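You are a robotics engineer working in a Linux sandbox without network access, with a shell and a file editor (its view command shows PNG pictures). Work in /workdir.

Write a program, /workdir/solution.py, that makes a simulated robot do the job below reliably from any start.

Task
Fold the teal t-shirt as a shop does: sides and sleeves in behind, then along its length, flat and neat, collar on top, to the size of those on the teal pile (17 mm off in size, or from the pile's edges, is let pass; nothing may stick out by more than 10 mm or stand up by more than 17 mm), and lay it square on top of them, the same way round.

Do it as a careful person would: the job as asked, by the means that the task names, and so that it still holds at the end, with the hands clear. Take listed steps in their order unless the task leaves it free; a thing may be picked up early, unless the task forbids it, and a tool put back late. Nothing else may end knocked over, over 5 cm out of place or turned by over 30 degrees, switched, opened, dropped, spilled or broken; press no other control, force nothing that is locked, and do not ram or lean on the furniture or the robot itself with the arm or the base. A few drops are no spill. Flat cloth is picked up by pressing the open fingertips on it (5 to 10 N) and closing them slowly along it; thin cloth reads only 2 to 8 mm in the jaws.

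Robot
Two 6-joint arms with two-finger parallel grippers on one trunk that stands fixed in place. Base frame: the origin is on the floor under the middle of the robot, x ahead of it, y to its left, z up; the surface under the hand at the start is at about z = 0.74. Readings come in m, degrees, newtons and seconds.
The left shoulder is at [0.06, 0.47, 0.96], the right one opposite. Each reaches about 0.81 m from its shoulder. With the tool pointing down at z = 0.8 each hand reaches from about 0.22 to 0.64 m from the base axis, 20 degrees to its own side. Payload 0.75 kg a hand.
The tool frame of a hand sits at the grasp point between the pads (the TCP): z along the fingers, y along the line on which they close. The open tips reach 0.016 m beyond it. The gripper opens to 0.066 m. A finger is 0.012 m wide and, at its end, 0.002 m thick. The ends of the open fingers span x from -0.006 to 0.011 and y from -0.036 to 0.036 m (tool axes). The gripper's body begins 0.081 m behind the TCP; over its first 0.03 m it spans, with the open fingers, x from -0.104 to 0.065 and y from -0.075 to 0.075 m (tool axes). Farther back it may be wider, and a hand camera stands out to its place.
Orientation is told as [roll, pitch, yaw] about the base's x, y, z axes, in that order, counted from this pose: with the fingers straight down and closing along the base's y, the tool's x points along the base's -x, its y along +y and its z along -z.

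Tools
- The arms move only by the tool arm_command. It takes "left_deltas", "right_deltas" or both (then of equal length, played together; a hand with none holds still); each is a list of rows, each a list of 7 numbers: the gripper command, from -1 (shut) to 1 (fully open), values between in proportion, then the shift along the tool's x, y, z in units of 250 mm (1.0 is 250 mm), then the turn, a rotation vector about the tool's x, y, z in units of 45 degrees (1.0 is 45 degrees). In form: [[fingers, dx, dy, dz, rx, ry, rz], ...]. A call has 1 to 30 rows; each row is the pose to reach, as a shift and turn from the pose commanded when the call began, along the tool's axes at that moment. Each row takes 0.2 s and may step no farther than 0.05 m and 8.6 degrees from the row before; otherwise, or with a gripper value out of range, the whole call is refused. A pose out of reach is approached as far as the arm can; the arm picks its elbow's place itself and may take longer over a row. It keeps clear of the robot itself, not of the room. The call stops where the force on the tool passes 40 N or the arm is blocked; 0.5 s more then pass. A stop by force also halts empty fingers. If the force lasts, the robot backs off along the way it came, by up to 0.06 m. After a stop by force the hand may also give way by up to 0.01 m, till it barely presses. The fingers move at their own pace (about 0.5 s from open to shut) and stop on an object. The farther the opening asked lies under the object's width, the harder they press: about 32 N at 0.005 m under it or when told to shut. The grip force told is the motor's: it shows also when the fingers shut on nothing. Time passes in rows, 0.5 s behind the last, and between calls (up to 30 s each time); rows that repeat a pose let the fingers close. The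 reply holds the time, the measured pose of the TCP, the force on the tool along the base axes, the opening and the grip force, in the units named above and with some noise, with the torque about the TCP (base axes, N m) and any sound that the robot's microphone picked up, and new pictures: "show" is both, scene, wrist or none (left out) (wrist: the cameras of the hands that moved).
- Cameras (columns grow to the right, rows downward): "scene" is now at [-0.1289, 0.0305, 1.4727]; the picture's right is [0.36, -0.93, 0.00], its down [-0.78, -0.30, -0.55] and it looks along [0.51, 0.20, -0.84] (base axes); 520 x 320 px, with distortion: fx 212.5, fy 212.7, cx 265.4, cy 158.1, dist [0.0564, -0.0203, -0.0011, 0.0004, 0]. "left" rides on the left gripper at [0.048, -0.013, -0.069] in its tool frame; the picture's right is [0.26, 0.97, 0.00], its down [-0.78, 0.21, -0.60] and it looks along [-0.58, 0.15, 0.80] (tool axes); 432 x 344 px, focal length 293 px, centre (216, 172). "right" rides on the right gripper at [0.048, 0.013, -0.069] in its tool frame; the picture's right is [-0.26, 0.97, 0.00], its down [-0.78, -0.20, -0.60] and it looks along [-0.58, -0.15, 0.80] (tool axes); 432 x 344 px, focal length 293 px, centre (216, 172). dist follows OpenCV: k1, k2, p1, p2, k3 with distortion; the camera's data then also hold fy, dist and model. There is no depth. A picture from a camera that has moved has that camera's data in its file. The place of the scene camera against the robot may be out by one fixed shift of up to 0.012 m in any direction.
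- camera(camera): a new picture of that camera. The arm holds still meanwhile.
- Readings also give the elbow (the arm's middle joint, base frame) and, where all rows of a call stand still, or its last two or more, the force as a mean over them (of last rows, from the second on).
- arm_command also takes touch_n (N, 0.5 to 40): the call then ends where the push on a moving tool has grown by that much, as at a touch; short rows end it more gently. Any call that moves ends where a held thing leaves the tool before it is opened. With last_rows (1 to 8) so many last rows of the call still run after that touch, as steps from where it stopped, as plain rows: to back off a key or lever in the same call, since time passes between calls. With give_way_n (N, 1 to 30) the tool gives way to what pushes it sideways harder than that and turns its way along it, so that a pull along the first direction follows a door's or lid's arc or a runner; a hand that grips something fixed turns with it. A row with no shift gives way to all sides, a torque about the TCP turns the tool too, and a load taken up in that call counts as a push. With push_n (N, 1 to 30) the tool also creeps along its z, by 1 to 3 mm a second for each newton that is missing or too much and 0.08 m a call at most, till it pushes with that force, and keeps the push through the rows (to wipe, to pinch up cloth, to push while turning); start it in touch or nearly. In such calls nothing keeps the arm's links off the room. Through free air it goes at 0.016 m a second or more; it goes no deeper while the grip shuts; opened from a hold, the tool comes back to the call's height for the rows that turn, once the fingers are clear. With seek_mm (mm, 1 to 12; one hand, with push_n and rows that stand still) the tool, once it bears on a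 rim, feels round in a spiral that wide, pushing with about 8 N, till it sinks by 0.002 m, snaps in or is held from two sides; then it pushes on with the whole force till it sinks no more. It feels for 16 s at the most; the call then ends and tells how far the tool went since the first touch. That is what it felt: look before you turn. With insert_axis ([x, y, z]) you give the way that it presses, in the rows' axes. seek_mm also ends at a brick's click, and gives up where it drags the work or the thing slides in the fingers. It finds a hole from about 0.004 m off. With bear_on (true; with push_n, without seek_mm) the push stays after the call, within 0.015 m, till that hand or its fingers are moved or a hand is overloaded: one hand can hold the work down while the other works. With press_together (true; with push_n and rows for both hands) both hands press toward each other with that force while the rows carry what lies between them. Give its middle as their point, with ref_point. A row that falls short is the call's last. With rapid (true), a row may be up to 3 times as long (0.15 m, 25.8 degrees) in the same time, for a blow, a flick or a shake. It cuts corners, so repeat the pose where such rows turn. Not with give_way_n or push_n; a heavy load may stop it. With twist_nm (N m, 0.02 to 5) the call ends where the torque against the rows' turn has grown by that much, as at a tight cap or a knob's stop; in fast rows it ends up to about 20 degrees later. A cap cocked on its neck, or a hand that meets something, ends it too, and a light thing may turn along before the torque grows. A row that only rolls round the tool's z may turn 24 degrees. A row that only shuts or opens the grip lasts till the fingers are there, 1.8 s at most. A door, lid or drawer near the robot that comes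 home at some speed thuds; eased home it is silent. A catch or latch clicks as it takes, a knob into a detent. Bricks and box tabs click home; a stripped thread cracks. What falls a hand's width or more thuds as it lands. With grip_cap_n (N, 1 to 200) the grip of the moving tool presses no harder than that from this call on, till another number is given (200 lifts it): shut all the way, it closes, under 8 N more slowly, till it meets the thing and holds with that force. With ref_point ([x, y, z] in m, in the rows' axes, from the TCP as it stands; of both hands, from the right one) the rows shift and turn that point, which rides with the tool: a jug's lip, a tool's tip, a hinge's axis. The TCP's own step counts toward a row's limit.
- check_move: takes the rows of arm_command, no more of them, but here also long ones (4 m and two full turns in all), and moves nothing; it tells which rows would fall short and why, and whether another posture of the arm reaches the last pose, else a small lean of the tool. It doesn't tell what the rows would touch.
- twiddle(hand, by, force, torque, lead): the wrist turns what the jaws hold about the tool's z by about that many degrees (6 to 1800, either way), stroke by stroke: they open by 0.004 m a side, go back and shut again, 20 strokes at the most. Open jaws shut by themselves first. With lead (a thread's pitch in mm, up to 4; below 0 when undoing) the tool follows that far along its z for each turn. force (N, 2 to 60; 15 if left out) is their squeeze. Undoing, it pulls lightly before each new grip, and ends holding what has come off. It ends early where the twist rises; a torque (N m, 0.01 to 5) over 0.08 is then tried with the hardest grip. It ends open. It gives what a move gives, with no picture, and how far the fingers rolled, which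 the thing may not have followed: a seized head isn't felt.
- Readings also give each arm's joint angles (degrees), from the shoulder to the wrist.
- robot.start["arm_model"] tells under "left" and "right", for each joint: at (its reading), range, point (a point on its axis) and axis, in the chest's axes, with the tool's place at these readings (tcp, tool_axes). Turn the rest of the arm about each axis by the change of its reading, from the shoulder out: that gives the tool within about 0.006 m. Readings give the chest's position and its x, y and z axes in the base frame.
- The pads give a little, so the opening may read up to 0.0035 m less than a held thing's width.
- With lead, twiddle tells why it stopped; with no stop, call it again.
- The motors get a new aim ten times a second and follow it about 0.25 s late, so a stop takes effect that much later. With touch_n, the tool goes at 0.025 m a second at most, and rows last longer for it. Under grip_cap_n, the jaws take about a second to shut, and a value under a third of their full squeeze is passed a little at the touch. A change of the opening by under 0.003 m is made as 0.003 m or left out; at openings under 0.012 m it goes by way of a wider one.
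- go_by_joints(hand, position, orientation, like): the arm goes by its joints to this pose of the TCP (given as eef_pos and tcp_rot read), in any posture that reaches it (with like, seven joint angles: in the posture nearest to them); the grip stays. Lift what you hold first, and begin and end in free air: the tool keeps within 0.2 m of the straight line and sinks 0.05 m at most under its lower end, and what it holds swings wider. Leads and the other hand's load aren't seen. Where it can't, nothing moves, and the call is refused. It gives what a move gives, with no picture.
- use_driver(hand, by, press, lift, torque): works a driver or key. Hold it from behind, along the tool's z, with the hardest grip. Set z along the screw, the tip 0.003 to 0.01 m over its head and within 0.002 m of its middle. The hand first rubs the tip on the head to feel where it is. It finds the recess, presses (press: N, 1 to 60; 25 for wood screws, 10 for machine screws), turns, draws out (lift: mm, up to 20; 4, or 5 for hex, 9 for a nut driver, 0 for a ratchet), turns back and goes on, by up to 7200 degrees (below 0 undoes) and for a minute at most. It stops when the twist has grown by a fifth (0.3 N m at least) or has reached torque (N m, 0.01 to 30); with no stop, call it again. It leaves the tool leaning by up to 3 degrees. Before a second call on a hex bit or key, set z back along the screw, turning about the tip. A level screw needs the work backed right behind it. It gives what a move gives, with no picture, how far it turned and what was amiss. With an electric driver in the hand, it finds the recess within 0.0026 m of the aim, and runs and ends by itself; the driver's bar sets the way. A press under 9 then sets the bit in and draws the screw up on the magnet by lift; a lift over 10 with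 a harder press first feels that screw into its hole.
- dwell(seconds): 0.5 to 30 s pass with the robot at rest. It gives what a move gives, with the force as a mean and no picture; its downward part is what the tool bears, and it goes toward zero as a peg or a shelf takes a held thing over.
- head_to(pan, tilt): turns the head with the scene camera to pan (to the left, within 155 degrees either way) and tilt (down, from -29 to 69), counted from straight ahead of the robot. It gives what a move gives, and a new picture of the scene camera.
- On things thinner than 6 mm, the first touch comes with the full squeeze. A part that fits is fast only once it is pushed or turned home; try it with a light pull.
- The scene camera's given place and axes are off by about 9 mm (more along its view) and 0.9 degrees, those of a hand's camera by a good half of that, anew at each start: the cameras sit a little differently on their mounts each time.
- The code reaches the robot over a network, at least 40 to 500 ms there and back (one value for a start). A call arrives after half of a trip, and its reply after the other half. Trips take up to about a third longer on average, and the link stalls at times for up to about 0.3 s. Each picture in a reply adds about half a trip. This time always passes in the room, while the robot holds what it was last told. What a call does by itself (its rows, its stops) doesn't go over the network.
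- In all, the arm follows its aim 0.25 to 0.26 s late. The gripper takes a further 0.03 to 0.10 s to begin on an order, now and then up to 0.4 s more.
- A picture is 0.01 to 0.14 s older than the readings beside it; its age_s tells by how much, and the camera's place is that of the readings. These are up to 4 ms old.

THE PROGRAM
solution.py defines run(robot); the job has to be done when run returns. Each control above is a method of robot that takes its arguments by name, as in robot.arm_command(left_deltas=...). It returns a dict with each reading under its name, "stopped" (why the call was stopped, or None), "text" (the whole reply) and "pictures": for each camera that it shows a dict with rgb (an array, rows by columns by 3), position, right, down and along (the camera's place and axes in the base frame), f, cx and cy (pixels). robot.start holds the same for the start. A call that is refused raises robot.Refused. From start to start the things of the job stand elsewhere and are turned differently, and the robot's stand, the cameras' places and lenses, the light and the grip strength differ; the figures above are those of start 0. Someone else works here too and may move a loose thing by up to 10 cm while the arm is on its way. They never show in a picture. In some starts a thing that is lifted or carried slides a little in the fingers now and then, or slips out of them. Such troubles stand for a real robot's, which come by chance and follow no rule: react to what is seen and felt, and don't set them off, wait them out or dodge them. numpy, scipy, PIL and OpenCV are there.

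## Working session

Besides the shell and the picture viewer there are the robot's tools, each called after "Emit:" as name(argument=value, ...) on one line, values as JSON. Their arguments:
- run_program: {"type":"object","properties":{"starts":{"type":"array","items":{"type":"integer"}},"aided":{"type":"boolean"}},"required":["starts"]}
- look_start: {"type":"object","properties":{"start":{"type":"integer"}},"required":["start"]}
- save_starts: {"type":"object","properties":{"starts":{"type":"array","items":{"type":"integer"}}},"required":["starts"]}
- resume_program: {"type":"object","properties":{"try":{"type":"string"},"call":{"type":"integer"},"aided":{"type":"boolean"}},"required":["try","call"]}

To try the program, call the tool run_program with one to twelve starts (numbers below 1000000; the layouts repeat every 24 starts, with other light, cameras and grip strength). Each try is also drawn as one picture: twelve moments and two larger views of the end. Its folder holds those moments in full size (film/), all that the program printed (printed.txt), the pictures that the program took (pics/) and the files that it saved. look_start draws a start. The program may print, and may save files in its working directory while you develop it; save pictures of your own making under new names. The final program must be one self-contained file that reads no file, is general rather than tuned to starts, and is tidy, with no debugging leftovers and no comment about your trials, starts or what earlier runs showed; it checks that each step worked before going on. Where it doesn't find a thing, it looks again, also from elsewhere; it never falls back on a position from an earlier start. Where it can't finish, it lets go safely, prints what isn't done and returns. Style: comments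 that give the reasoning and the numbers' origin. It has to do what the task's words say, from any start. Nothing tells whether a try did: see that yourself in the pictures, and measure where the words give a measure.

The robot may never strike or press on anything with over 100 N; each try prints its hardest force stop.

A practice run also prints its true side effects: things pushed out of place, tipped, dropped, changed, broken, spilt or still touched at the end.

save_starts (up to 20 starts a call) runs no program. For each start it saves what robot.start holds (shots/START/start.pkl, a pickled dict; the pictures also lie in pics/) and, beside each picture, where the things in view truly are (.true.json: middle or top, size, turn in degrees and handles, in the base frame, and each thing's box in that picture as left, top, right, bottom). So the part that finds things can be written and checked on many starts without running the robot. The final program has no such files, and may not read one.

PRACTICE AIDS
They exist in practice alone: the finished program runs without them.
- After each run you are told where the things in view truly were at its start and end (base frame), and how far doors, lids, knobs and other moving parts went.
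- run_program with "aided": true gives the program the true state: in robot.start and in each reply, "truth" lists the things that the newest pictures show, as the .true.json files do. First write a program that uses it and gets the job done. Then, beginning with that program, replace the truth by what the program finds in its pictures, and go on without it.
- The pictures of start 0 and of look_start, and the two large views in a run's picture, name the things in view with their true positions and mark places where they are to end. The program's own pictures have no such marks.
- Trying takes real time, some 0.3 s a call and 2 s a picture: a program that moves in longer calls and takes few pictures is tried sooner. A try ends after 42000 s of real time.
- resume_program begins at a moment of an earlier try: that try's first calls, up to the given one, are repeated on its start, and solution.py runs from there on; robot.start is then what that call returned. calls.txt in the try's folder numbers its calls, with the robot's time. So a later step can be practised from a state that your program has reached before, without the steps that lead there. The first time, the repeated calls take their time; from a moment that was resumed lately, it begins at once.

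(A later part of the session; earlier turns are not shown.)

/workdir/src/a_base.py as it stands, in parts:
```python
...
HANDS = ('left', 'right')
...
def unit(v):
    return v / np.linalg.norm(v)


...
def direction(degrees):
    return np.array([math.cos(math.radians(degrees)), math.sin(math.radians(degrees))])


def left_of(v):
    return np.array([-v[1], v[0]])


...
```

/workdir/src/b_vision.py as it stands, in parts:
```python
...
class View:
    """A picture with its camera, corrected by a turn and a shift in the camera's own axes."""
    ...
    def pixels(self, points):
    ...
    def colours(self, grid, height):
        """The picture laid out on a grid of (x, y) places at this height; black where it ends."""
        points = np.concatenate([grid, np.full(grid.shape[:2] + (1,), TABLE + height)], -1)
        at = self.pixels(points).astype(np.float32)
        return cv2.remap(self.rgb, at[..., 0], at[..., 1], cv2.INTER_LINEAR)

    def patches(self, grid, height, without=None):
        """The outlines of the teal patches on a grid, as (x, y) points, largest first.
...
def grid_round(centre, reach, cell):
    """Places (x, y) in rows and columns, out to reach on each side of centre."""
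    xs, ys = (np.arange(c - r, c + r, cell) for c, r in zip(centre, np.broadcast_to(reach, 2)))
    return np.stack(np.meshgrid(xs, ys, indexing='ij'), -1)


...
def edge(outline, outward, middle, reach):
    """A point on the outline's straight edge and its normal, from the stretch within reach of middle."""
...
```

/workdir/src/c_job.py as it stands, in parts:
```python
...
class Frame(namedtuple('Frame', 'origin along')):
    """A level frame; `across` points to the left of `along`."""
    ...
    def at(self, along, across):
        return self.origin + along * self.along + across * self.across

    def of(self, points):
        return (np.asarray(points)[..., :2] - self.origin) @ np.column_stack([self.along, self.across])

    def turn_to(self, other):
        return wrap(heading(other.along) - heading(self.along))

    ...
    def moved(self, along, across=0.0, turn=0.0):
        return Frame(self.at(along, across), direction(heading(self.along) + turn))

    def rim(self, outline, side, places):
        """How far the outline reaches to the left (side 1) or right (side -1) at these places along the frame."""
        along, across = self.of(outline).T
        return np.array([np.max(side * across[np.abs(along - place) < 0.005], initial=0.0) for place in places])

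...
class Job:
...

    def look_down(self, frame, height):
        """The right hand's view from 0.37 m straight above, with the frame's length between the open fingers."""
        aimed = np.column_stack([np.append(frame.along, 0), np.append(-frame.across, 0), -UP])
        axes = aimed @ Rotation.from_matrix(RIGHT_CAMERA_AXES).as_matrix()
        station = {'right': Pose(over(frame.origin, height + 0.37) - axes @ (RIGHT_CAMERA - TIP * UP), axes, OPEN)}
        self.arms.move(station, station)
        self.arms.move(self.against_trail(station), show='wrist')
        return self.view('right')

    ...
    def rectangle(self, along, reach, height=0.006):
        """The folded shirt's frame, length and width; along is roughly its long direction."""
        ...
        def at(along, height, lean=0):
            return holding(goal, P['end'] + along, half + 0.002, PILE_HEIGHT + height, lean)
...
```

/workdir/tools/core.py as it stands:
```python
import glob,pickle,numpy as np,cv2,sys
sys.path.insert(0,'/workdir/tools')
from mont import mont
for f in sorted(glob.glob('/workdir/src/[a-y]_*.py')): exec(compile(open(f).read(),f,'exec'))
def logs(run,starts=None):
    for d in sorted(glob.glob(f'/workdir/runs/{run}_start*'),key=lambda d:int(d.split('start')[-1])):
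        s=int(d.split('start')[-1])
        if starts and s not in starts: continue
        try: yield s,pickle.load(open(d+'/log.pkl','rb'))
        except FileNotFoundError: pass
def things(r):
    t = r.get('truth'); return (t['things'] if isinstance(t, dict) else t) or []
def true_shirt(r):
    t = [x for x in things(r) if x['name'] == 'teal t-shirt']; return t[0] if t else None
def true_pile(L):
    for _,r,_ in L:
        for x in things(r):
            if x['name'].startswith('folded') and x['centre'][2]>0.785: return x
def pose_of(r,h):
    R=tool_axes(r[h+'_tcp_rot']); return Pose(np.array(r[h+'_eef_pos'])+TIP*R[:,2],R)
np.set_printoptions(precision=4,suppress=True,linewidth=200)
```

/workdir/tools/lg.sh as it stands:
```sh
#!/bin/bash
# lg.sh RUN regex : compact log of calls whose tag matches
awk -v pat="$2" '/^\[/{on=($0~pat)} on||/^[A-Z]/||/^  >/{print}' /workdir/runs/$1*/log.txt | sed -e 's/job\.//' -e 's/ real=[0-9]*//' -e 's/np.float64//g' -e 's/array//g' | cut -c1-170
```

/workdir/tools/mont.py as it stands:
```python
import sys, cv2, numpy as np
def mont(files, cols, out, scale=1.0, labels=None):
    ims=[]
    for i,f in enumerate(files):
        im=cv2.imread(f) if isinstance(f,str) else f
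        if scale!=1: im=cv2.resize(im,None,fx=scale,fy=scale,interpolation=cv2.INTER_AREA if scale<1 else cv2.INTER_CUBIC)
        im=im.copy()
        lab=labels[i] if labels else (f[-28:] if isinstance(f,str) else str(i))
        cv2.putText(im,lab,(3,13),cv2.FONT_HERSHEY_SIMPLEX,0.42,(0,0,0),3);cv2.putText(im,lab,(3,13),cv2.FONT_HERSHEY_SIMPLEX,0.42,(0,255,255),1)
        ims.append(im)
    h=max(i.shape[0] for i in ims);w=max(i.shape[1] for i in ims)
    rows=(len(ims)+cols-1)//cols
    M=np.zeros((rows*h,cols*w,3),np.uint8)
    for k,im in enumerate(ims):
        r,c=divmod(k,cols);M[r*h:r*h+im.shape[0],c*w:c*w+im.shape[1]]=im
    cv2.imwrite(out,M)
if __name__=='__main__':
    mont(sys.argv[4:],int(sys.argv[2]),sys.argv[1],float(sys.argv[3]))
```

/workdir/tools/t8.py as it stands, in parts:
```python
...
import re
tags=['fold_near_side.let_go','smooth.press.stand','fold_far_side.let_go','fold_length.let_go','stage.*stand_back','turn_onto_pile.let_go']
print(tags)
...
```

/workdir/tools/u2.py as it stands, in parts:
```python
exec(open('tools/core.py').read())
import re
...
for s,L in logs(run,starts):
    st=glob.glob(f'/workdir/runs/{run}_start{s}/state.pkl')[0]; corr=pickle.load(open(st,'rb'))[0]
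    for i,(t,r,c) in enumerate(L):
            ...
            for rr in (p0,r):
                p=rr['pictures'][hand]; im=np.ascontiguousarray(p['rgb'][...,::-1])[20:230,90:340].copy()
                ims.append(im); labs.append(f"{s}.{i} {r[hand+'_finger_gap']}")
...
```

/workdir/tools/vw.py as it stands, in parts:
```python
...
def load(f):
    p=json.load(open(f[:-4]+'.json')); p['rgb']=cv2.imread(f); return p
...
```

View /tmp/a.png

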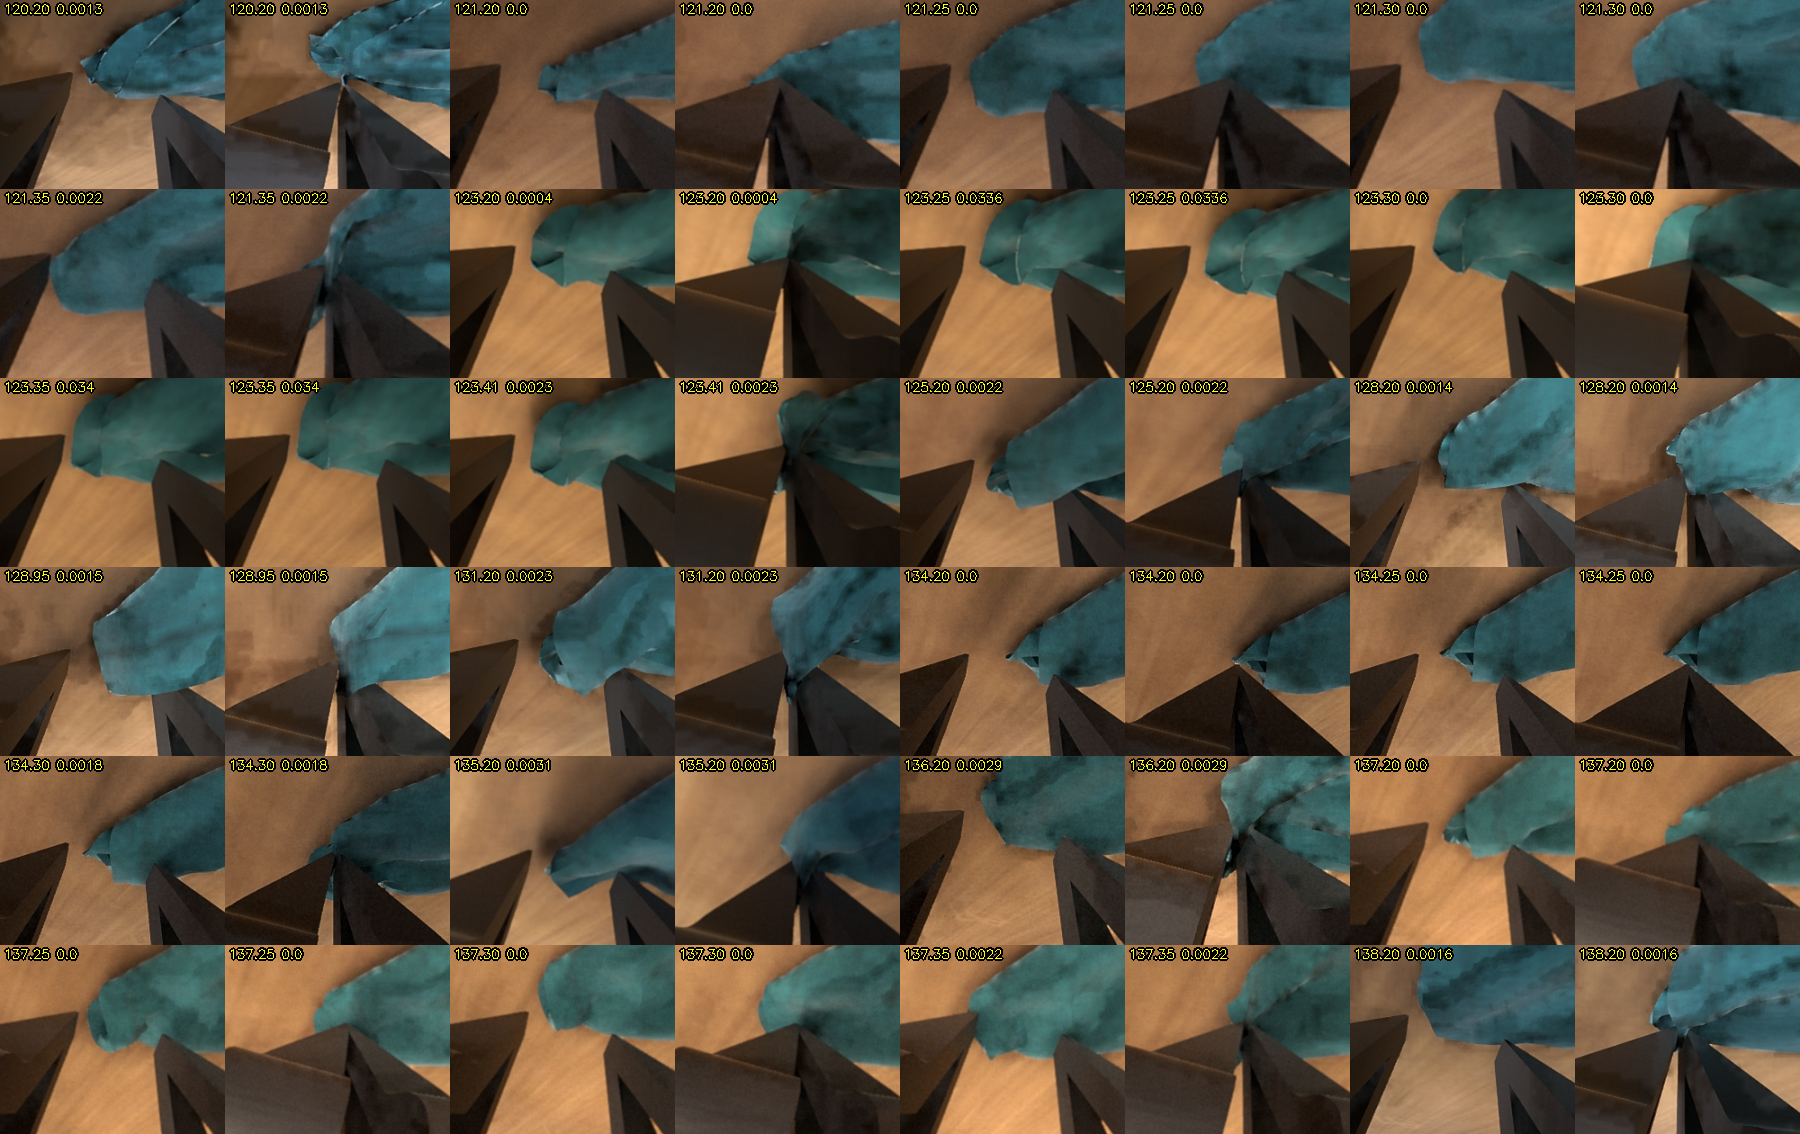

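```bash
cd /workdir && for s in 121 134 137 135; do echo == $s; tools/lg.sh 064_start$s 'pinch_open_side.pinch' | grep -vE "shirt|right tip|^[A-Z]|> (body|fold|rect)|close_up right" | sed 's/fold_first_side.attempt.pinch_open_side.//' | paste - - | cut -c1-210 | head -14; done; python3 - <<'E'
import pickle
L=pickle.load(open('/workdir/runs/064_start121/log.pkl','rb')); print(L[25][1]['text']); print(L[20][1]['text'])
E
```

```text
== 121
  > corner_close_up left [0.311, 0.103] -> [0.3199 0.1163]	[17] pinch both t=52.9  
     left tip [0.2765, -0.1404, 0.7716] [0.3, -20.7, -70.8] err [0, 4, -10] F [-1.6, 3.3, 0.0] gap 0.0659  	  > corner_close_up left [0.2724, -0.1492] -> [ 0.2773 -0.1319]
[18] pinch both t=54.9  	     left tip [0.2785, -0.1282, 0.7645] [0.3, -17.5, -71.2] err [-1, 0, -9] F [-0.4, 0.8, 1.2] gap 0.034  
[19] pinch both t=55.9  	     left tip [0.2785, -0.1269, 0.7543] [0.3, -17.7, -71.2] err [-3, -2, -5] F [0.3, -0.2, 0.7] gap 0.034  
[20] pinch! both t=59.7  	     left tip [0.282, -0.1319, 0.7379] [0.1, -18.1, -71.0] err [1, -7, -21] F [-1.5, 4.9, 6.6] gap 0.0  
[21] pinch left t=61.5  	     left tip [0.2799, -0.126, 0.7546] [0.0, -16.4, -70.9] err [-2, 6, -23] F [1.7, -4.4, -1.2] gap 0.0129  
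[22] pinch left t=63.1  	     left tip [0.2865, -0.1177, 0.7727] [3.5, -12.7, -72.1] err [4, 7, -9] F [-1.7, 4.5, 0.4] gap 0.0659  
  > corner_close_up left [0.2773, -0.1319] -> [ 0.2871 -0.1428]	[23] pinch left t=64.5  
     left tip [0.2903, -0.1322, 0.7485] [3.8, -19.7, -72.7] err [2, 7, -24] F [1.8, -4.6, -2.0] gap 0.034  	[24] pinch left t=65.5  
     left tip [0.2898, -0.1315, 0.748] [3.8, -19.7, -72.7] err [0, 8, -25] F [0.6, -1.9, -1.3] gap 0.034  	[25] pinch! left t=68.4  
     left tip [0.2938, -0.141, 0.742] [3.9, -20.7, -72.7] err [5, -2, -30] F [-0.9, 4.5, 0.2] gap 0.0  	[26] pinch left t=70.0  
     left tip [0.2926, -0.1385, 0.7625] [3.9, -19.2, -72.5] err [-1, 2, -19] F [0.2, -0.6, -1.3] gap 0.0129  	[27] pinch left t=71.5  
     left tip [0.2921, -0.134, 0.7674] [-3.2, -20.5, -69.6] err [-2, 0, -15] F [1.6, -5.2, -0.4] gap 0.0659  	  > corner_close_up left [0.2871, -0.1428] -> [ 0.2884 -0.1422]
[28] pinch left t=73.3  	     left tip [0.2932, -0.1312, 0.7632] [-2.9, -20.6, -69.7] err [-4, -2, -14] F [1.7, -5.1, -1.0] gap 0.0337  
== 134
  > corner_close_up left [0.396, 0.1263] -> [0.3996 0.1458]	[17] pinch both t=49.6  
     left tip [0.2724, -0.1286, 0.7693] [0.1, -16.1, -70.7] err [1, 7, -13] F [-0.5, 5.1, 0.3] gap 0.0659  	  > corner_close_up left [0.2675, -0.1405] -> [ 0.2688 -0.1262]
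[18] pinch both t=51.3  	     left tip [0.27, -0.1237, 0.7624] [0.1, -14.9, -71.4] err [-1, 2, -13] F [1.1, -2.6, 0.3] gap 0.0338  
[19] pinch both t=52.3  	     left tip [0.27, -0.1241, 0.7597] [-0.4, -15.9, -71.0] err [-3, -3, -3] F [1.2, -3.1, 8.3] gap 0.0338  
[20] pinch! both t=55.6  	     left tip [0.27, -0.1241, 0.7597] [-0.5, -15.9, -71.0] err [-2, -3, -3] F [0.2, -1.3, 6.5] gap 0.0  
[21] pinch left t=57.2  	     left tip [0.2677, -0.1125, 0.771] [-0.3, -12.9, -71.0] err [-2, 12, -29] F [-0.1, -1.0, -0.8] gap 0.013  
[22] pinch left t=58.7  	     left tip [0.2796, -0.1092, 0.773] [3.7, -10.3, -72.0] err [5, 10, -9] F [-1.5, 4.3, -0.6] gap 0.0659  
  > corner_close_up left [0.2688, -0.1262] -> [ 0.2702 -0.1258]	[23] pinch left t=59.7  
     left tip [0.2758, -0.1198, 0.7666] [3.9, -12.8, -72.3] err [6, 6, -5] F [0.1, -1.7, 0.9] gap 0.0338  	[24] pinch left t=60.6  
     left tip [0.2758, -0.121, 0.7624] [3.7, -14.0, -72.4] err [6, 2, 6] F [0.7, 4.0, 14.0] gap 0.0338  	[25] pinch! left t=63.6  
     left tip [0.2762, -0.1197, 0.7626] [3.6, -14.3, -71.2] err [7, 2, 7] F [3.4, -6.5, 7.6] gap 0.0  	[26] pinch left t=65.0  
     left tip [0.272, -0.1084, 0.7752] [3.9, -11.2, -71.6] err [-4, 11, -27] F [0.2, -2.8, -0.3] gap 0.013  	[27] pinch left t=66.4  
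     left tip [0.272, -0.1066, 0.7577] [-2.2, -12.9, -71.5] err [-6, 10, -24] F [0.3, -4.8, -1.1] gap 0.0659  	  > corner_close_up left [0.2702, -0.1258] -> [ 0.2758 -0.1272]
[28] pinch left t=67.5  	     left tip [0.2801, -0.1151, 0.7614] [-2.5, -16.6, -71.3] err [-8, 9, -24] F [0.8, -4.0, -0.9] gap 0.0338  
== 137
  > corner_close_up left [0.3742, -0.01] -> [ 0.3689 -0.0133]	[17] pinch both t=56.5  
     left tip [0.2729, -0.1256, 0.769] [0.1, -14.5, -70.3] err [0, 4, -13] F [-2.1, 2.7, -0.1] gap 0.0659  	  > corner_close_up left [0.269, -0.1345] -> [ 0.265 -0.131]
[18] pinch both t=58.6  	     left tip [0.2699, -0.1228, 0.7569] [0.1, -14.4, -70.7] err [3, 5, -19] F [1.4, -2.4, 0.2] gap 0.034  
[19] pinch both t=59.8  	     left tip [0.269, -0.1247, 0.7562] [0.2, -14.9, -70.8] err [4, 4, -12] F [-0.4, 0.1, 0.7] gap 0.034  
[20] pinch! both t=64.2  	     left tip [0.2721, -0.1342, 0.7383] [0.1, -15.7, -70.6] err [7, -6, -29] F [-1.2, 5.0, 6.9] gap 0.0  
[21] pinch left t=66.1  	     left tip [0.2685, -0.1284, 0.7522] [0.2, -13.9, -70.6] err [-4, 6, -26] F [1.8, -3.7, -0.8] gap 0.0129  
[22] pinch left t=67.7  	     left tip [0.2674, -0.1179, 0.7649] [3.1, -10.1, -71.8] err [-3, 6, -17] F [-0.6, 3.1, -0.4] gap 0.0659  
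  > corner_close_up left [0.265, -0.131] -> [ 0.2685 -0.1369]	[23] pinch left t=69.5  
     left tip [0.2716, -0.1277, 0.7574] [3.4, -13.7, -71.9] err [-3, 5, -22] F [1.6, -4.7, -1.2] gap 0.034  	[24] pinch left t=70.7  
     left tip [0.2717, -0.1283, 0.7544] [3.4, -14.1, -71.9] err [-4, 4, -16] F [1.2, -2.7, -0.5] gap 0.034  	[25] pinch! left t=73.8  
     left tip [0.2737, -0.1332, 0.7415] [3.4, -14.4, -71.9] err [-2, -2, -29] F [-1.2, 2.9, 0.9] gap 0.0  	[26] pinch left t=75.5  
     left tip [0.2723, -0.1308, 0.7644] [3.4, -13.7, -71.9] err [-1, 2, -17] F [0.6, -3.9, -0.8] gap 0.0129  	[27] pinch left t=77.1  
     left tip [0.2741, -0.1232, 0.7652] [-2.9, -16.7, -70.4] err [-1, 4, -17] F [1.9, -3.8, -0.8] gap 0.0659  	  > corner_close_up left [0.2685, -0.1369] -> [ 0.2743 -0.1391]
[28] pinch left t=79.0  	     left tip [0.2774, -0.1268, 0.7624] [-2.8, -20.7, -70.4] err [-4, 3, -17] F [2.1, -3.6, -1.4] gap 0.034  
== 135
  > corner_close_up left [0.3802, -0.066] -> [ 0.3843 -0.0779]	[17] pinch both t=53.5  
     left tip [0.2714, -0.1261, 0.7684] [0.1, -16.5, -70.4] err [-7, 3, -14] F [-1.3, 4.1, 0.3] gap 0.0655  	  > corner_close_up left [0.275, -0.1345] -> [ 0.2805 -0.1486]
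[18] pinch both t=55.3  	     left tip [0.2806, -0.1454, 0.7673] [0.1, -23.2, -70.8] err [-8, -2, -9] F [1.5, -0.5, 0.5] gap 0.0335  
[19] pinch both t=56.4  	     left tip [0.2798, -0.1378, 0.749] [-0.1, -21.1, -71.0] err [-10, 1, -10] F [-1.2, 2.9, 2.9] gap 0.0335  
[20] pinch! both t=60.5  	     left tip [0.2861, -0.1432, 0.7477] [-0.1, -21.9, -70.7] err [-3, -5, -11] F [-2.3, 5.2, 7.4] gap 0.0031  
  > corner_close_up left [0.5975, 0.235] -> [0.6038 0.232 ]	  > corner_close_up left [0.2784, -0.0996] -> [ 0.2831 -0.1182]
  > corner_close_up left [0.2746, -0.0848] -> [ 0.2847 -0.0973]	  > corner_close_up left [0.4957, 0.1346] -> [0.5016 0.1325]
time_s: 68.4
left_eef_pos: [0.2911, -0.1359, 0.7569]
left_tcp_rot: [3.9, -20.7, -72.7]
left_contact_force: [-0.9, 4.5, 0.2]
left_torque: [-0.02, -0.02, -0.01]
left_finger_gap: 0.0
left_finger_force: 26.0
left_joint angles: [70.0, 63.1, 0.0, 46.2, -3.8, 50.0, -0.1]
left_elbow: [0.161, 0.193, 1.043]
right_eef_pos: [0.5885, -0.0692, 0.7612]
right_tcp_rot: [0.1, -29.7, 19.5]
right_contact_force: [-1.8, -1.7, 6.1]
right_torque: [0.03, 0.05, -0.06]
right_finger_gap: 0.0022
right_finger_force: 33.1
right_joint angles: [40.2, 61.8, 0.0, 50.7, -15.4, 40.5, 29.9]
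right_elbow: [0.2841, -0.2809, 1.05]
left joints allow a turn about the tool's z of: [100.0, -170.0]
chest position: [-0.0001, -0.0, 0.9599]
chest axes: [[1.0, 0.0, 0.0001], [0.0, 1.0, 0.0], [-0.0001, 0.0, 1.0]]
head pan, tilt: [-14.9, 46.9]
time_s: 59.7
left_eef_pos: [0.2804, -0.1272, 0.7531]
left_tcp_rot: [0.1, -18.1, -71.0]
left_contact_force: [-1.5, 4.9, 6.6]
left_torque: [0.05, -0.01, 0.05]
left_finger_gap: 0.0
left_finger_force: 19.1
left_joint angles: [69.6, 62.3, 0.0, 48.0, 0.4, 51.7, -1.5]
left_elbow: [0.1618, 0.1952, 1.0469]
right_eef_pos: [0.5882, -0.0695, 0.7612]
right_tcp_rot: [0.1, -29.6, 19.5]
right_contact_force: [-3.7, -2.8, 5.2]
right_torque: [0.03, 0.04, 0.01]
right_finger_gap: 0.0022
right_finger_force: 33.0
right_joint angles: [40.1, 61.7, 0.0, 50.8, -15.4, 40.5, 29.9]
right_elbow: [0.2829, -0.282, 1.0501]
left joints allow a turn about the tool's z of: [90.0, -170.0]
right joints allow a turn about the tool's z of: [140.0, -200.0]
chest position: [-0.0002, -0.0, 0.9599]
chest axes: [[1.0, 0.0, 0.0002], [0.0, 1.0, -0.0001], [-0.0002, 0.0001, 1.0]]
head pan, tilt: [-14.9, 46.9]
```

```bash
cd /workdir && cat > tools/u3.py <<'E'
exec(open('tools/core.py').read())
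import re
ims=[];labs=[]
for run in sys.argv[1].split(','):
  for s,L in logs(run):
    corr=pickle.load(open(f'/workdir/runs/{run}_start{s}/state.pkl','rb'))[0]
    k=[i for i,(t,r,_) in enumerate(L) if 'turn_onto_pile' in t]
    if not k: continue
    downs=[i for i,(t,r,_) in enumerate(L) if 'look_down' in t and 'right' in (r.get('pictures') or {})]
    b=[i for i in downs if i<k[0]][-1]; after=[i for i in downs if i>k[-1]]
    if not after: continue
    V=View(L[b][1]['pictures']['right'],corr['right']); p=true_pile(L[b:]); f=Frame(np.array(p['centre'][:2]),direction(p['yaw']+90))
    o=V.patches(grid_round(f.origin,0.16,0.001),0.052); o=min(o,key=lambda x:np.linalg.norm(x.mean(0)-f.origin))
    (l,ln),(r_,rn)=(edge(o,sg*f.across,f.origin,0.08) for sg in (1,-1)); g=Frame((l+r_)/2,-left_of(unit(ln-rn)))
    e=[edge(o,sg*g.along,g.origin,0.06)[0] for sg in (1,-1)]; g=g.moved(g.of((e[0]+e[1])/2)[0])
    size=np.array([(e[0]-e[1])@g.along,(l-r_)@g.across])
    for a in after:
        W=View(L[a][1]['pictures']['right'],corr['right']); o2=W.patches(grid_round(f.origin,0.17,0.001),0.072); o2=min(o2,key=lambda x:np.linalg.norm(x.mean(0)-f.origin)); q=g.of(o2)
        pl=np.arange(-0.1,0.101,0.025)
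        print(s,a,'pile',np.round(1000*size),'top',round(1000*(true_shirt(L[a][1])['top_z']-0.802)),'ends',np.round(1000*(np.array([-q[:,0].min(),q[:,0].max()])-0.1145)),'L',np.round(1000*(g.rim(o2,1,pl)-0.0945)).astype(int),'R',np.round(1000*(g.rim(o2,-1,pl)-0.0945)).astype(int))
        u,v=np.meshgrid(np.arange(0.15,-0.15,-0.0007),np.arange(0.13,-0.13,-0.0007),indexing='ij'); G=g.origin+u[...,None]*g.along+v[...,None]*g.across
        im=np.ascontiguousarray(np.clip(W.colours(G,0.072)*1.3,0,255).astype(np.uint8)[...,::-1])
        for m,c in ((0,(0,255,255)),(0.01,(0,0,255)),(-0.017,(255,0,255))):
            cv2.rectangle(im,(round((0.13-0.0945-m)/0.0007),round((0.15-0.1145-m)/0.0007)),(round((0.13+0.0945+m)/0.0007),round((0.15+0.1145+m)/0.0007)),c,1)
        ims.append(im); labs.append(f'{run} {s}.{a}')
mont(ims,min(5,len(ims)),'/tmp/a.png',1.0,labs)
E
python3 tools/u3.py 064
```

```text
120 72 pile [142. 179.] top 44 ends [ 48. -37.] L [ -5   1   9  15  17  17  14 -21 -94] R [  0  -1   3  12  15  16  -7 -45 -94]
121 87 pile [137. 180.] top 40 ends [ 62. -43.] L [ -2   3   8  10   8   4  -2 -25 -94] R [-10 -10  -9  -7  -7  -7  -8 -94 -94]
131 85 pile [195. 180.] top 35 ends [14. -3.] L [ -5  -6  -6  -7  -6  -5  -6  -8 -22] R [  1   3   7  11  19  20  14   6 -18]
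134 99 pile [135. 178.] top 49 ends [ 47. -39.] L [  4   8  11  12  12  10   5 -19 -94] R [-13 -12 -11  -9  -8  -8 -11 -57 -94]
135 80 pile [136. 177.] top 38 ends [ 41. -43.] L [ -5  -4  -2   2   4   2  -6 -31 -94] R [ -6  -4  -2   5  11   3  -6 -94 -94]
136 75 pile [135. 178.] top 38 ends [ 46. -34.] L [  3   4   6   9   9   2  -2 -43 -94] R [ -7  -7  -4   0   2  -2 -10 -94 -94]
138 77 pile [125. 185.] top 35 ends [ 56. -35.] L [ -1   0   2   3   3   0  -3 -43 -94] R [  3   9  16  20  23  22   3 -94 -94]
```

View /tmp/a.png

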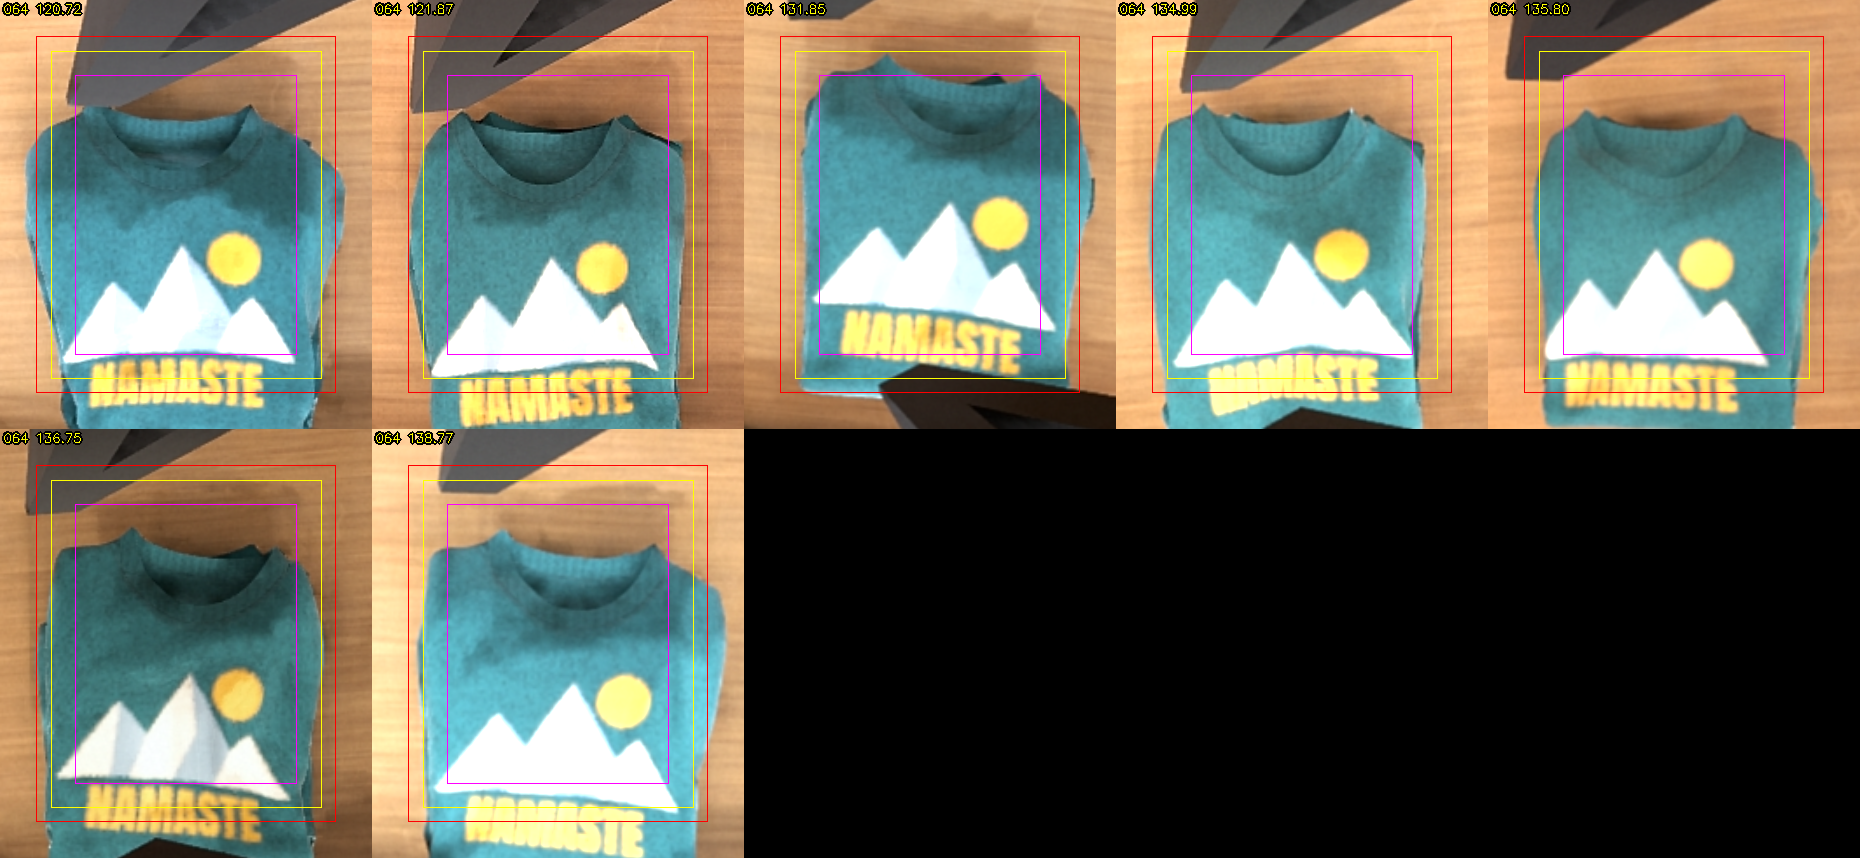

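```bash
cd /workdir && cat > tools/u3.py <<'E'
exec(open('tools/core.py').read())
import re
def hullish(V,f,h):
    os_=V.patches(grid_round(f.origin,0.16,0.001),h); os_=[o for o in os_ if (np.abs(f.of(o.mean(0)))<(0.12,0.1)).all()]
    return np.concatenate(os_)
ims=[];labs=[]
def draw(W,g,h,lab):
    u,v=np.meshgrid(np.arange(0.15,-0.15,-0.0008),np.arange(0.13,-0.13,-0.0008),indexing='ij'); G=g.origin+u[...,None]*g.along+v[...,None]*g.across
    im=np.ascontiguousarray(np.clip(W.colours(G,h)*1.3,0,255).astype(np.uint8)[...,::-1])
    for m,c in ((0,(0,255,255)),(0.01,(0,0,255))):
        cv2.rectangle(im,(round((0.13-0.0945-m)/0.0008),round((0.15-0.1145-m)/0.0008)),(round((0.13+0.0945+m)/0.0008),round((0.15+0.1145+m)/0.0008)),c,1)
    ims.append(im); labs.append(lab)
for run in sys.argv[1].split(','):
  for s,L in logs(run):
    corr=pickle.load(open(f'/workdir/runs/{run}_start{s}/state.pkl','rb'))[0]
    k=[i for i,(t,r,_) in enumerate(L) if 'turn_onto_pile' in t]
    if not k: continue
    downs=[i for i,(t,r,_) in enumerate(L) if 'look_down' in t and 'right' in (r.get('pictures') or {})]
    b=[i for i in downs if i<k[0]][-1]; after=[i for i in downs if i>k[-1]]
    if not after: continue
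    V=View(L[b][1]['pictures']['right'],corr['right']); p=true_pile(L[b:]); f=Frame(np.array(p['centre'][:2]),direction(p['yaw']+90))
    o=hullish(V,f,0.052)
    (l,ln),(r_,rn)=(edge(o,sg*f.across,f.origin,0.08) for sg in (1,-1)); g=Frame((l+r_)/2,-left_of(unit(ln-rn)))
    q=g.of(o)[:,0]; g=g.moved((q.min()+q.max())/2)
    size=np.array([np.ptp(q),(l-r_)@g.across])
    if len(sys.argv)>2: draw(V,g,0.052,f'{s} pile')
    for a in after:
        W=View(L[a][1]['pictures']['right'],corr['right']); o2=hullish(W,f,0.075); q=g.of(o2)
        pl=np.arange(-0.1,0.101,0.025)
        print(s,a,'pile',np.round(1000*size),np.round(1000*f.of(g.origin)),round(f.turn_to(g),1),'top',round(1000*(true_shirt(L[a][1])['top_z']-0.802)),'ends',np.round(1000*(np.array([-q[:,0].min(),q[:,0].max()])-0.1145)),'L',np.round(1000*(g.rim(o2,1,pl)-0.0945)).astype(int),'R',np.round(1000*(g.rim(o2,-1,pl)-0.0945)).astype(int))
        draw(W,g,0.075,f'{run} {s}.{a}')
mont(ims,min(6,len(ims)),'/tmp/a.png',1.0,labs)
E
python3 tools/u3.py 064 1; python3 - <<'E'
import pickle
L=pickle.load(open('/workdir/runs/064_start135/log.pkl','rb')); t=L[80][1]['truth']; print(t)
E
```

```text
120 72 pile [227. 179.] [22.  2.] 4.7 top 44 ends [14. -6.] L [-9 -7 -1  7 12 17 16 16 -8] R [ -4   0  -2   0   8  15  15   0 -37]
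121 87 pile [221. 180.] [0. 5.] 1.2 top 40 ends [ 28. -11.] L [ -7  -5   1   6   9   7   5  -1 -18] R [-10 -11 -11 -10  -9  -8  -7  -9 -41]
131 85 pile [226. 180.] [-7.  3.] 0.6 top 35 ends [5. 4.] L [ -5  -6  -7  -8  -7  -6  -5  -8 -19] R [  1   2   4   8  14  19  15   8 -15]
134 99 pile [219. 178.] [-5.  8.] 0.4 top 49 ends [13. -7.] L [ 2  2  6  9 11 11 10  7 -3] R [-12 -15 -13 -11 -11  -9  -9 -10 -43]
135 80 pile [218. 177.] [ -2. -20.] 1.2 top 38 ends [  6. -10.] L [ -4  -5  -6  -4   0   3   2  -4 -22] R [-12  -8  -6  -4   1   9   5  -3 -44]
136 75 pile [221. 178.] [-13.  -2.] 0.8 top 38 ends [ 9. -0.] L [ 1  3  2  5  7  9  6  0 -6] R [ -5  -8  -7  -6  -3   1   0  -7 -27]
138 77 pile [230. 185.] [9. 6.] 1.9 top 35 ends [12.  7.] L [-5 -4 -2 -1  2  3  2 -2 -4] R [ 1  2  3 11 17 20 22 19 -9]
[{'name': 'teal t-shirt', 'centre': [0.367, -0.189, 0.817], 'corners': [[0.265, -0.262, 0.827], [0.456, -0.284, 0.813], [0.479, -0.11, 0.803], [0.278, -0.097, 0.826]], 'top_z': 0.84, 'own_corners': [[0.458, -0.175, 0.807], [0.432, -0.284, 0.811], [0.416, -0.145, 0.833], [0.389, -0.25, 0.825]], 'lies_open': 0.27, 'neck': [0.478, -0.189, 0.804]}, {'name': 'folded teal t-shirt', 'centre': [0.383, -0.19, 0.792], 'size': [0.189, 0.229, 0.021], 'yaw': -95.0, 'tilt': 0, 'foot_top_z': [0.782, 0.802]}, {'name': 'folded teal t-shirt', 'centre': [0.386, -0.201, 0.771], 'size': [0.189, 0.229, 0.021], 'yaw': -95.0, 'tilt': 0, 'foot_top_z': [0.758, 0.783]}, {'name': 'folded teal t-shirt', 'centre': [0.392, -0.197, 0.75], 'size': [0.189, 0.229, 0.021], 'yaw': -97.0, 'tilt': 0, 'foot_top_z': [0.738, 0.762]}]
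```

View /tmp/a.png

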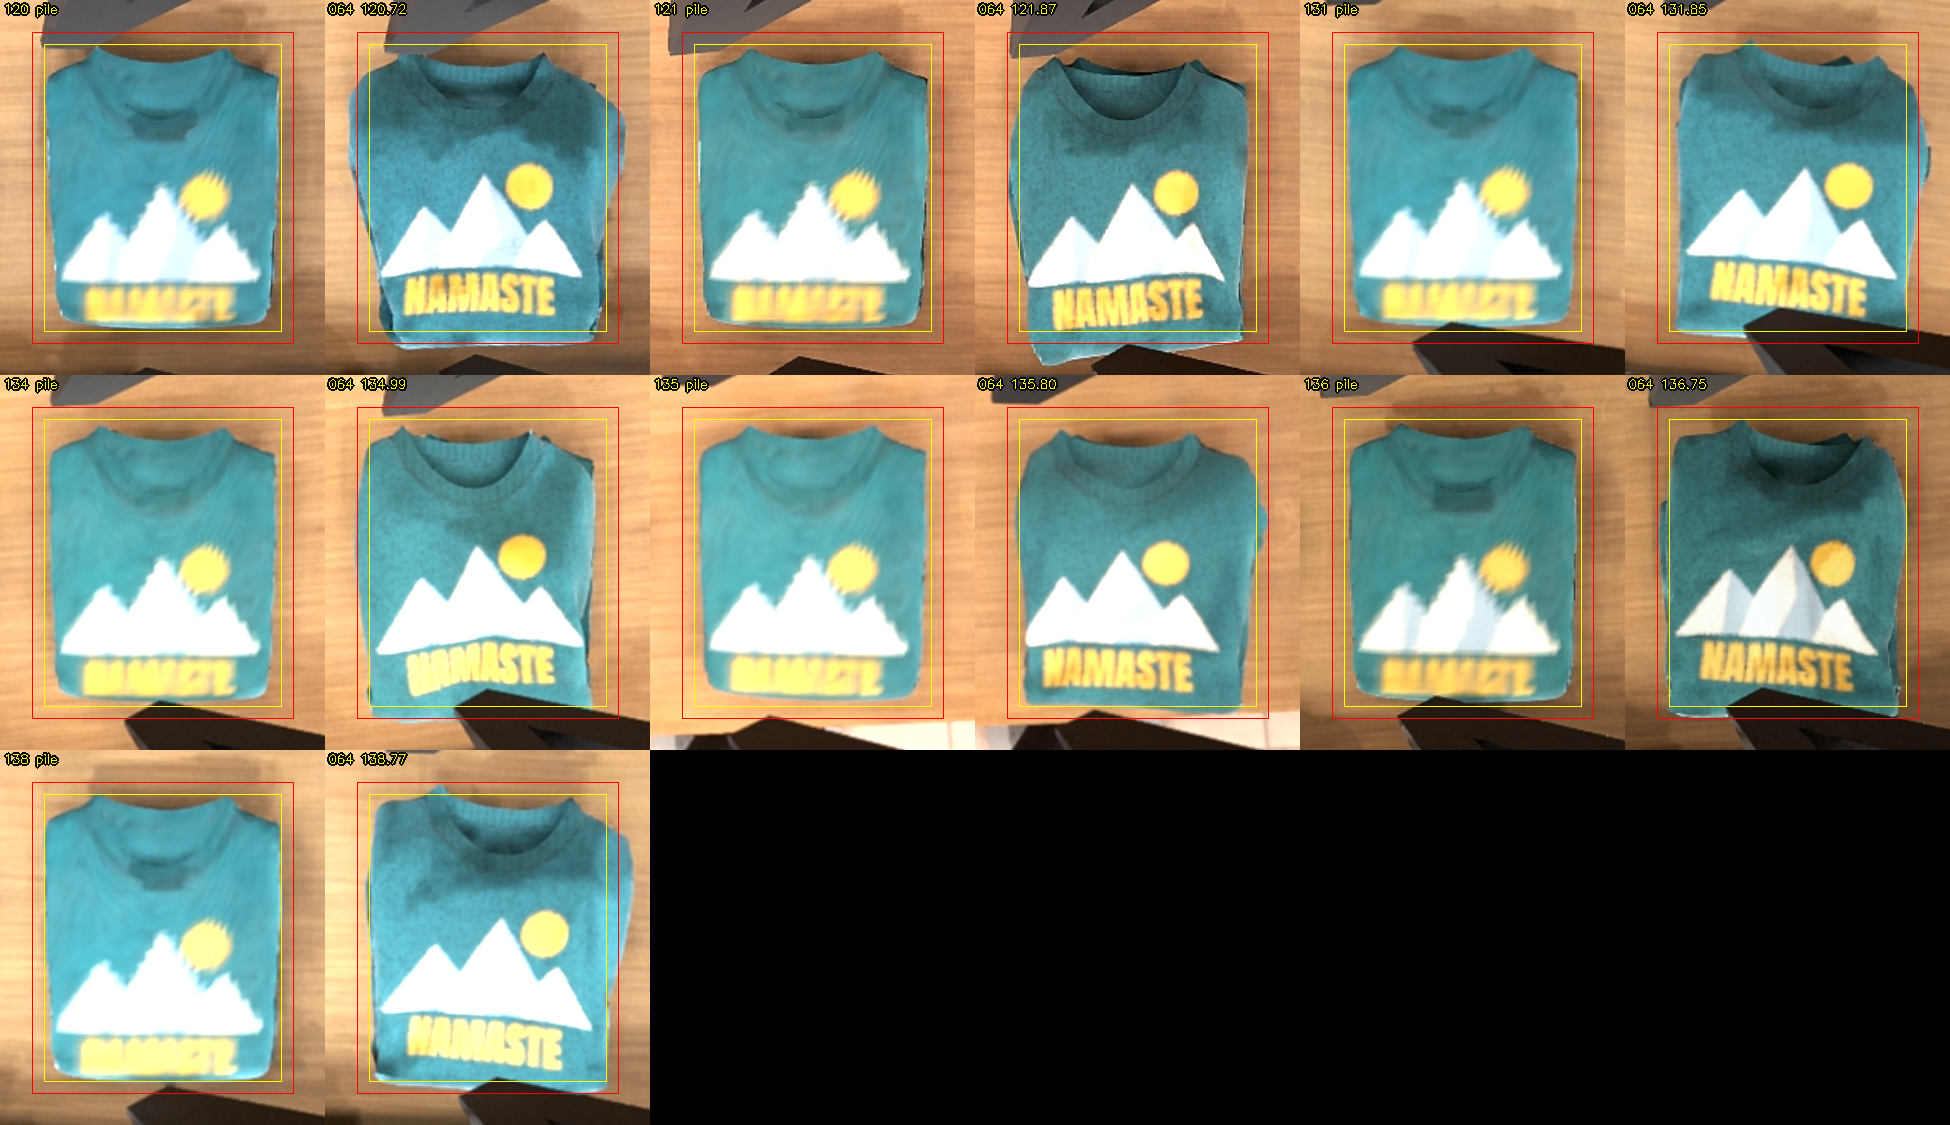

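```bash
cd /workdir && python3 - <<'E'
exec(open('tools/core.py').read())
s,L=next(logs('064',[135])); corr=pickle.load(open('runs/064_start135/state.pkl','rb'))[0]
ims=[];labs=[]
for i,(t,r,c) in enumerate(L):
    if not r.get('pictures'): continue
    for cam in r['pictures']:
        V=View(r['pictures'][cam],corr[cam])
        for h in HANDS:
            if h==cam: continue
            p=pose_of(r,h); d=p.tip-V.eye; dist=np.linalg.norm(d); px=V.pixels(p.tip)
            if abs(unit(d)@p.axes[:,1])>0.75 and d@V.axes[:,2]>0 and dist<0.45 and 20<px[0]<400 and 20<px[1]<320:
                u,v=np.meshgrid(np.arange(-0.1,0.1,0.0006),np.arange(-0.14,0.02,0.0006)); sg=-np.sign(d@p.axes[:,1])
                P=p.tip+u[...,None]*p.axes[:,0]+v[...,None]*p.axes[:,2]+sg*r[h+'_finger_gap']/2*p.axes[:,1]; at=V.pixels(P).astype(np.float32)
                ims.append(np.clip(cv2.remap(V.rgb,at[...,0],at[...,1],1)*1.8,0,255).astype(np.uint8)[...,::-1].copy()); labs.append(f'{i} {cam} {h} {dist:.2f}')
print(labs); mont(ims[:10],5,'/tmp/a.png',1.0,labs[:10])
E
```

```text
['9 left right 0.26', '11 left right 0.25', '12 left right 0.25', '53 left right 0.23']
```

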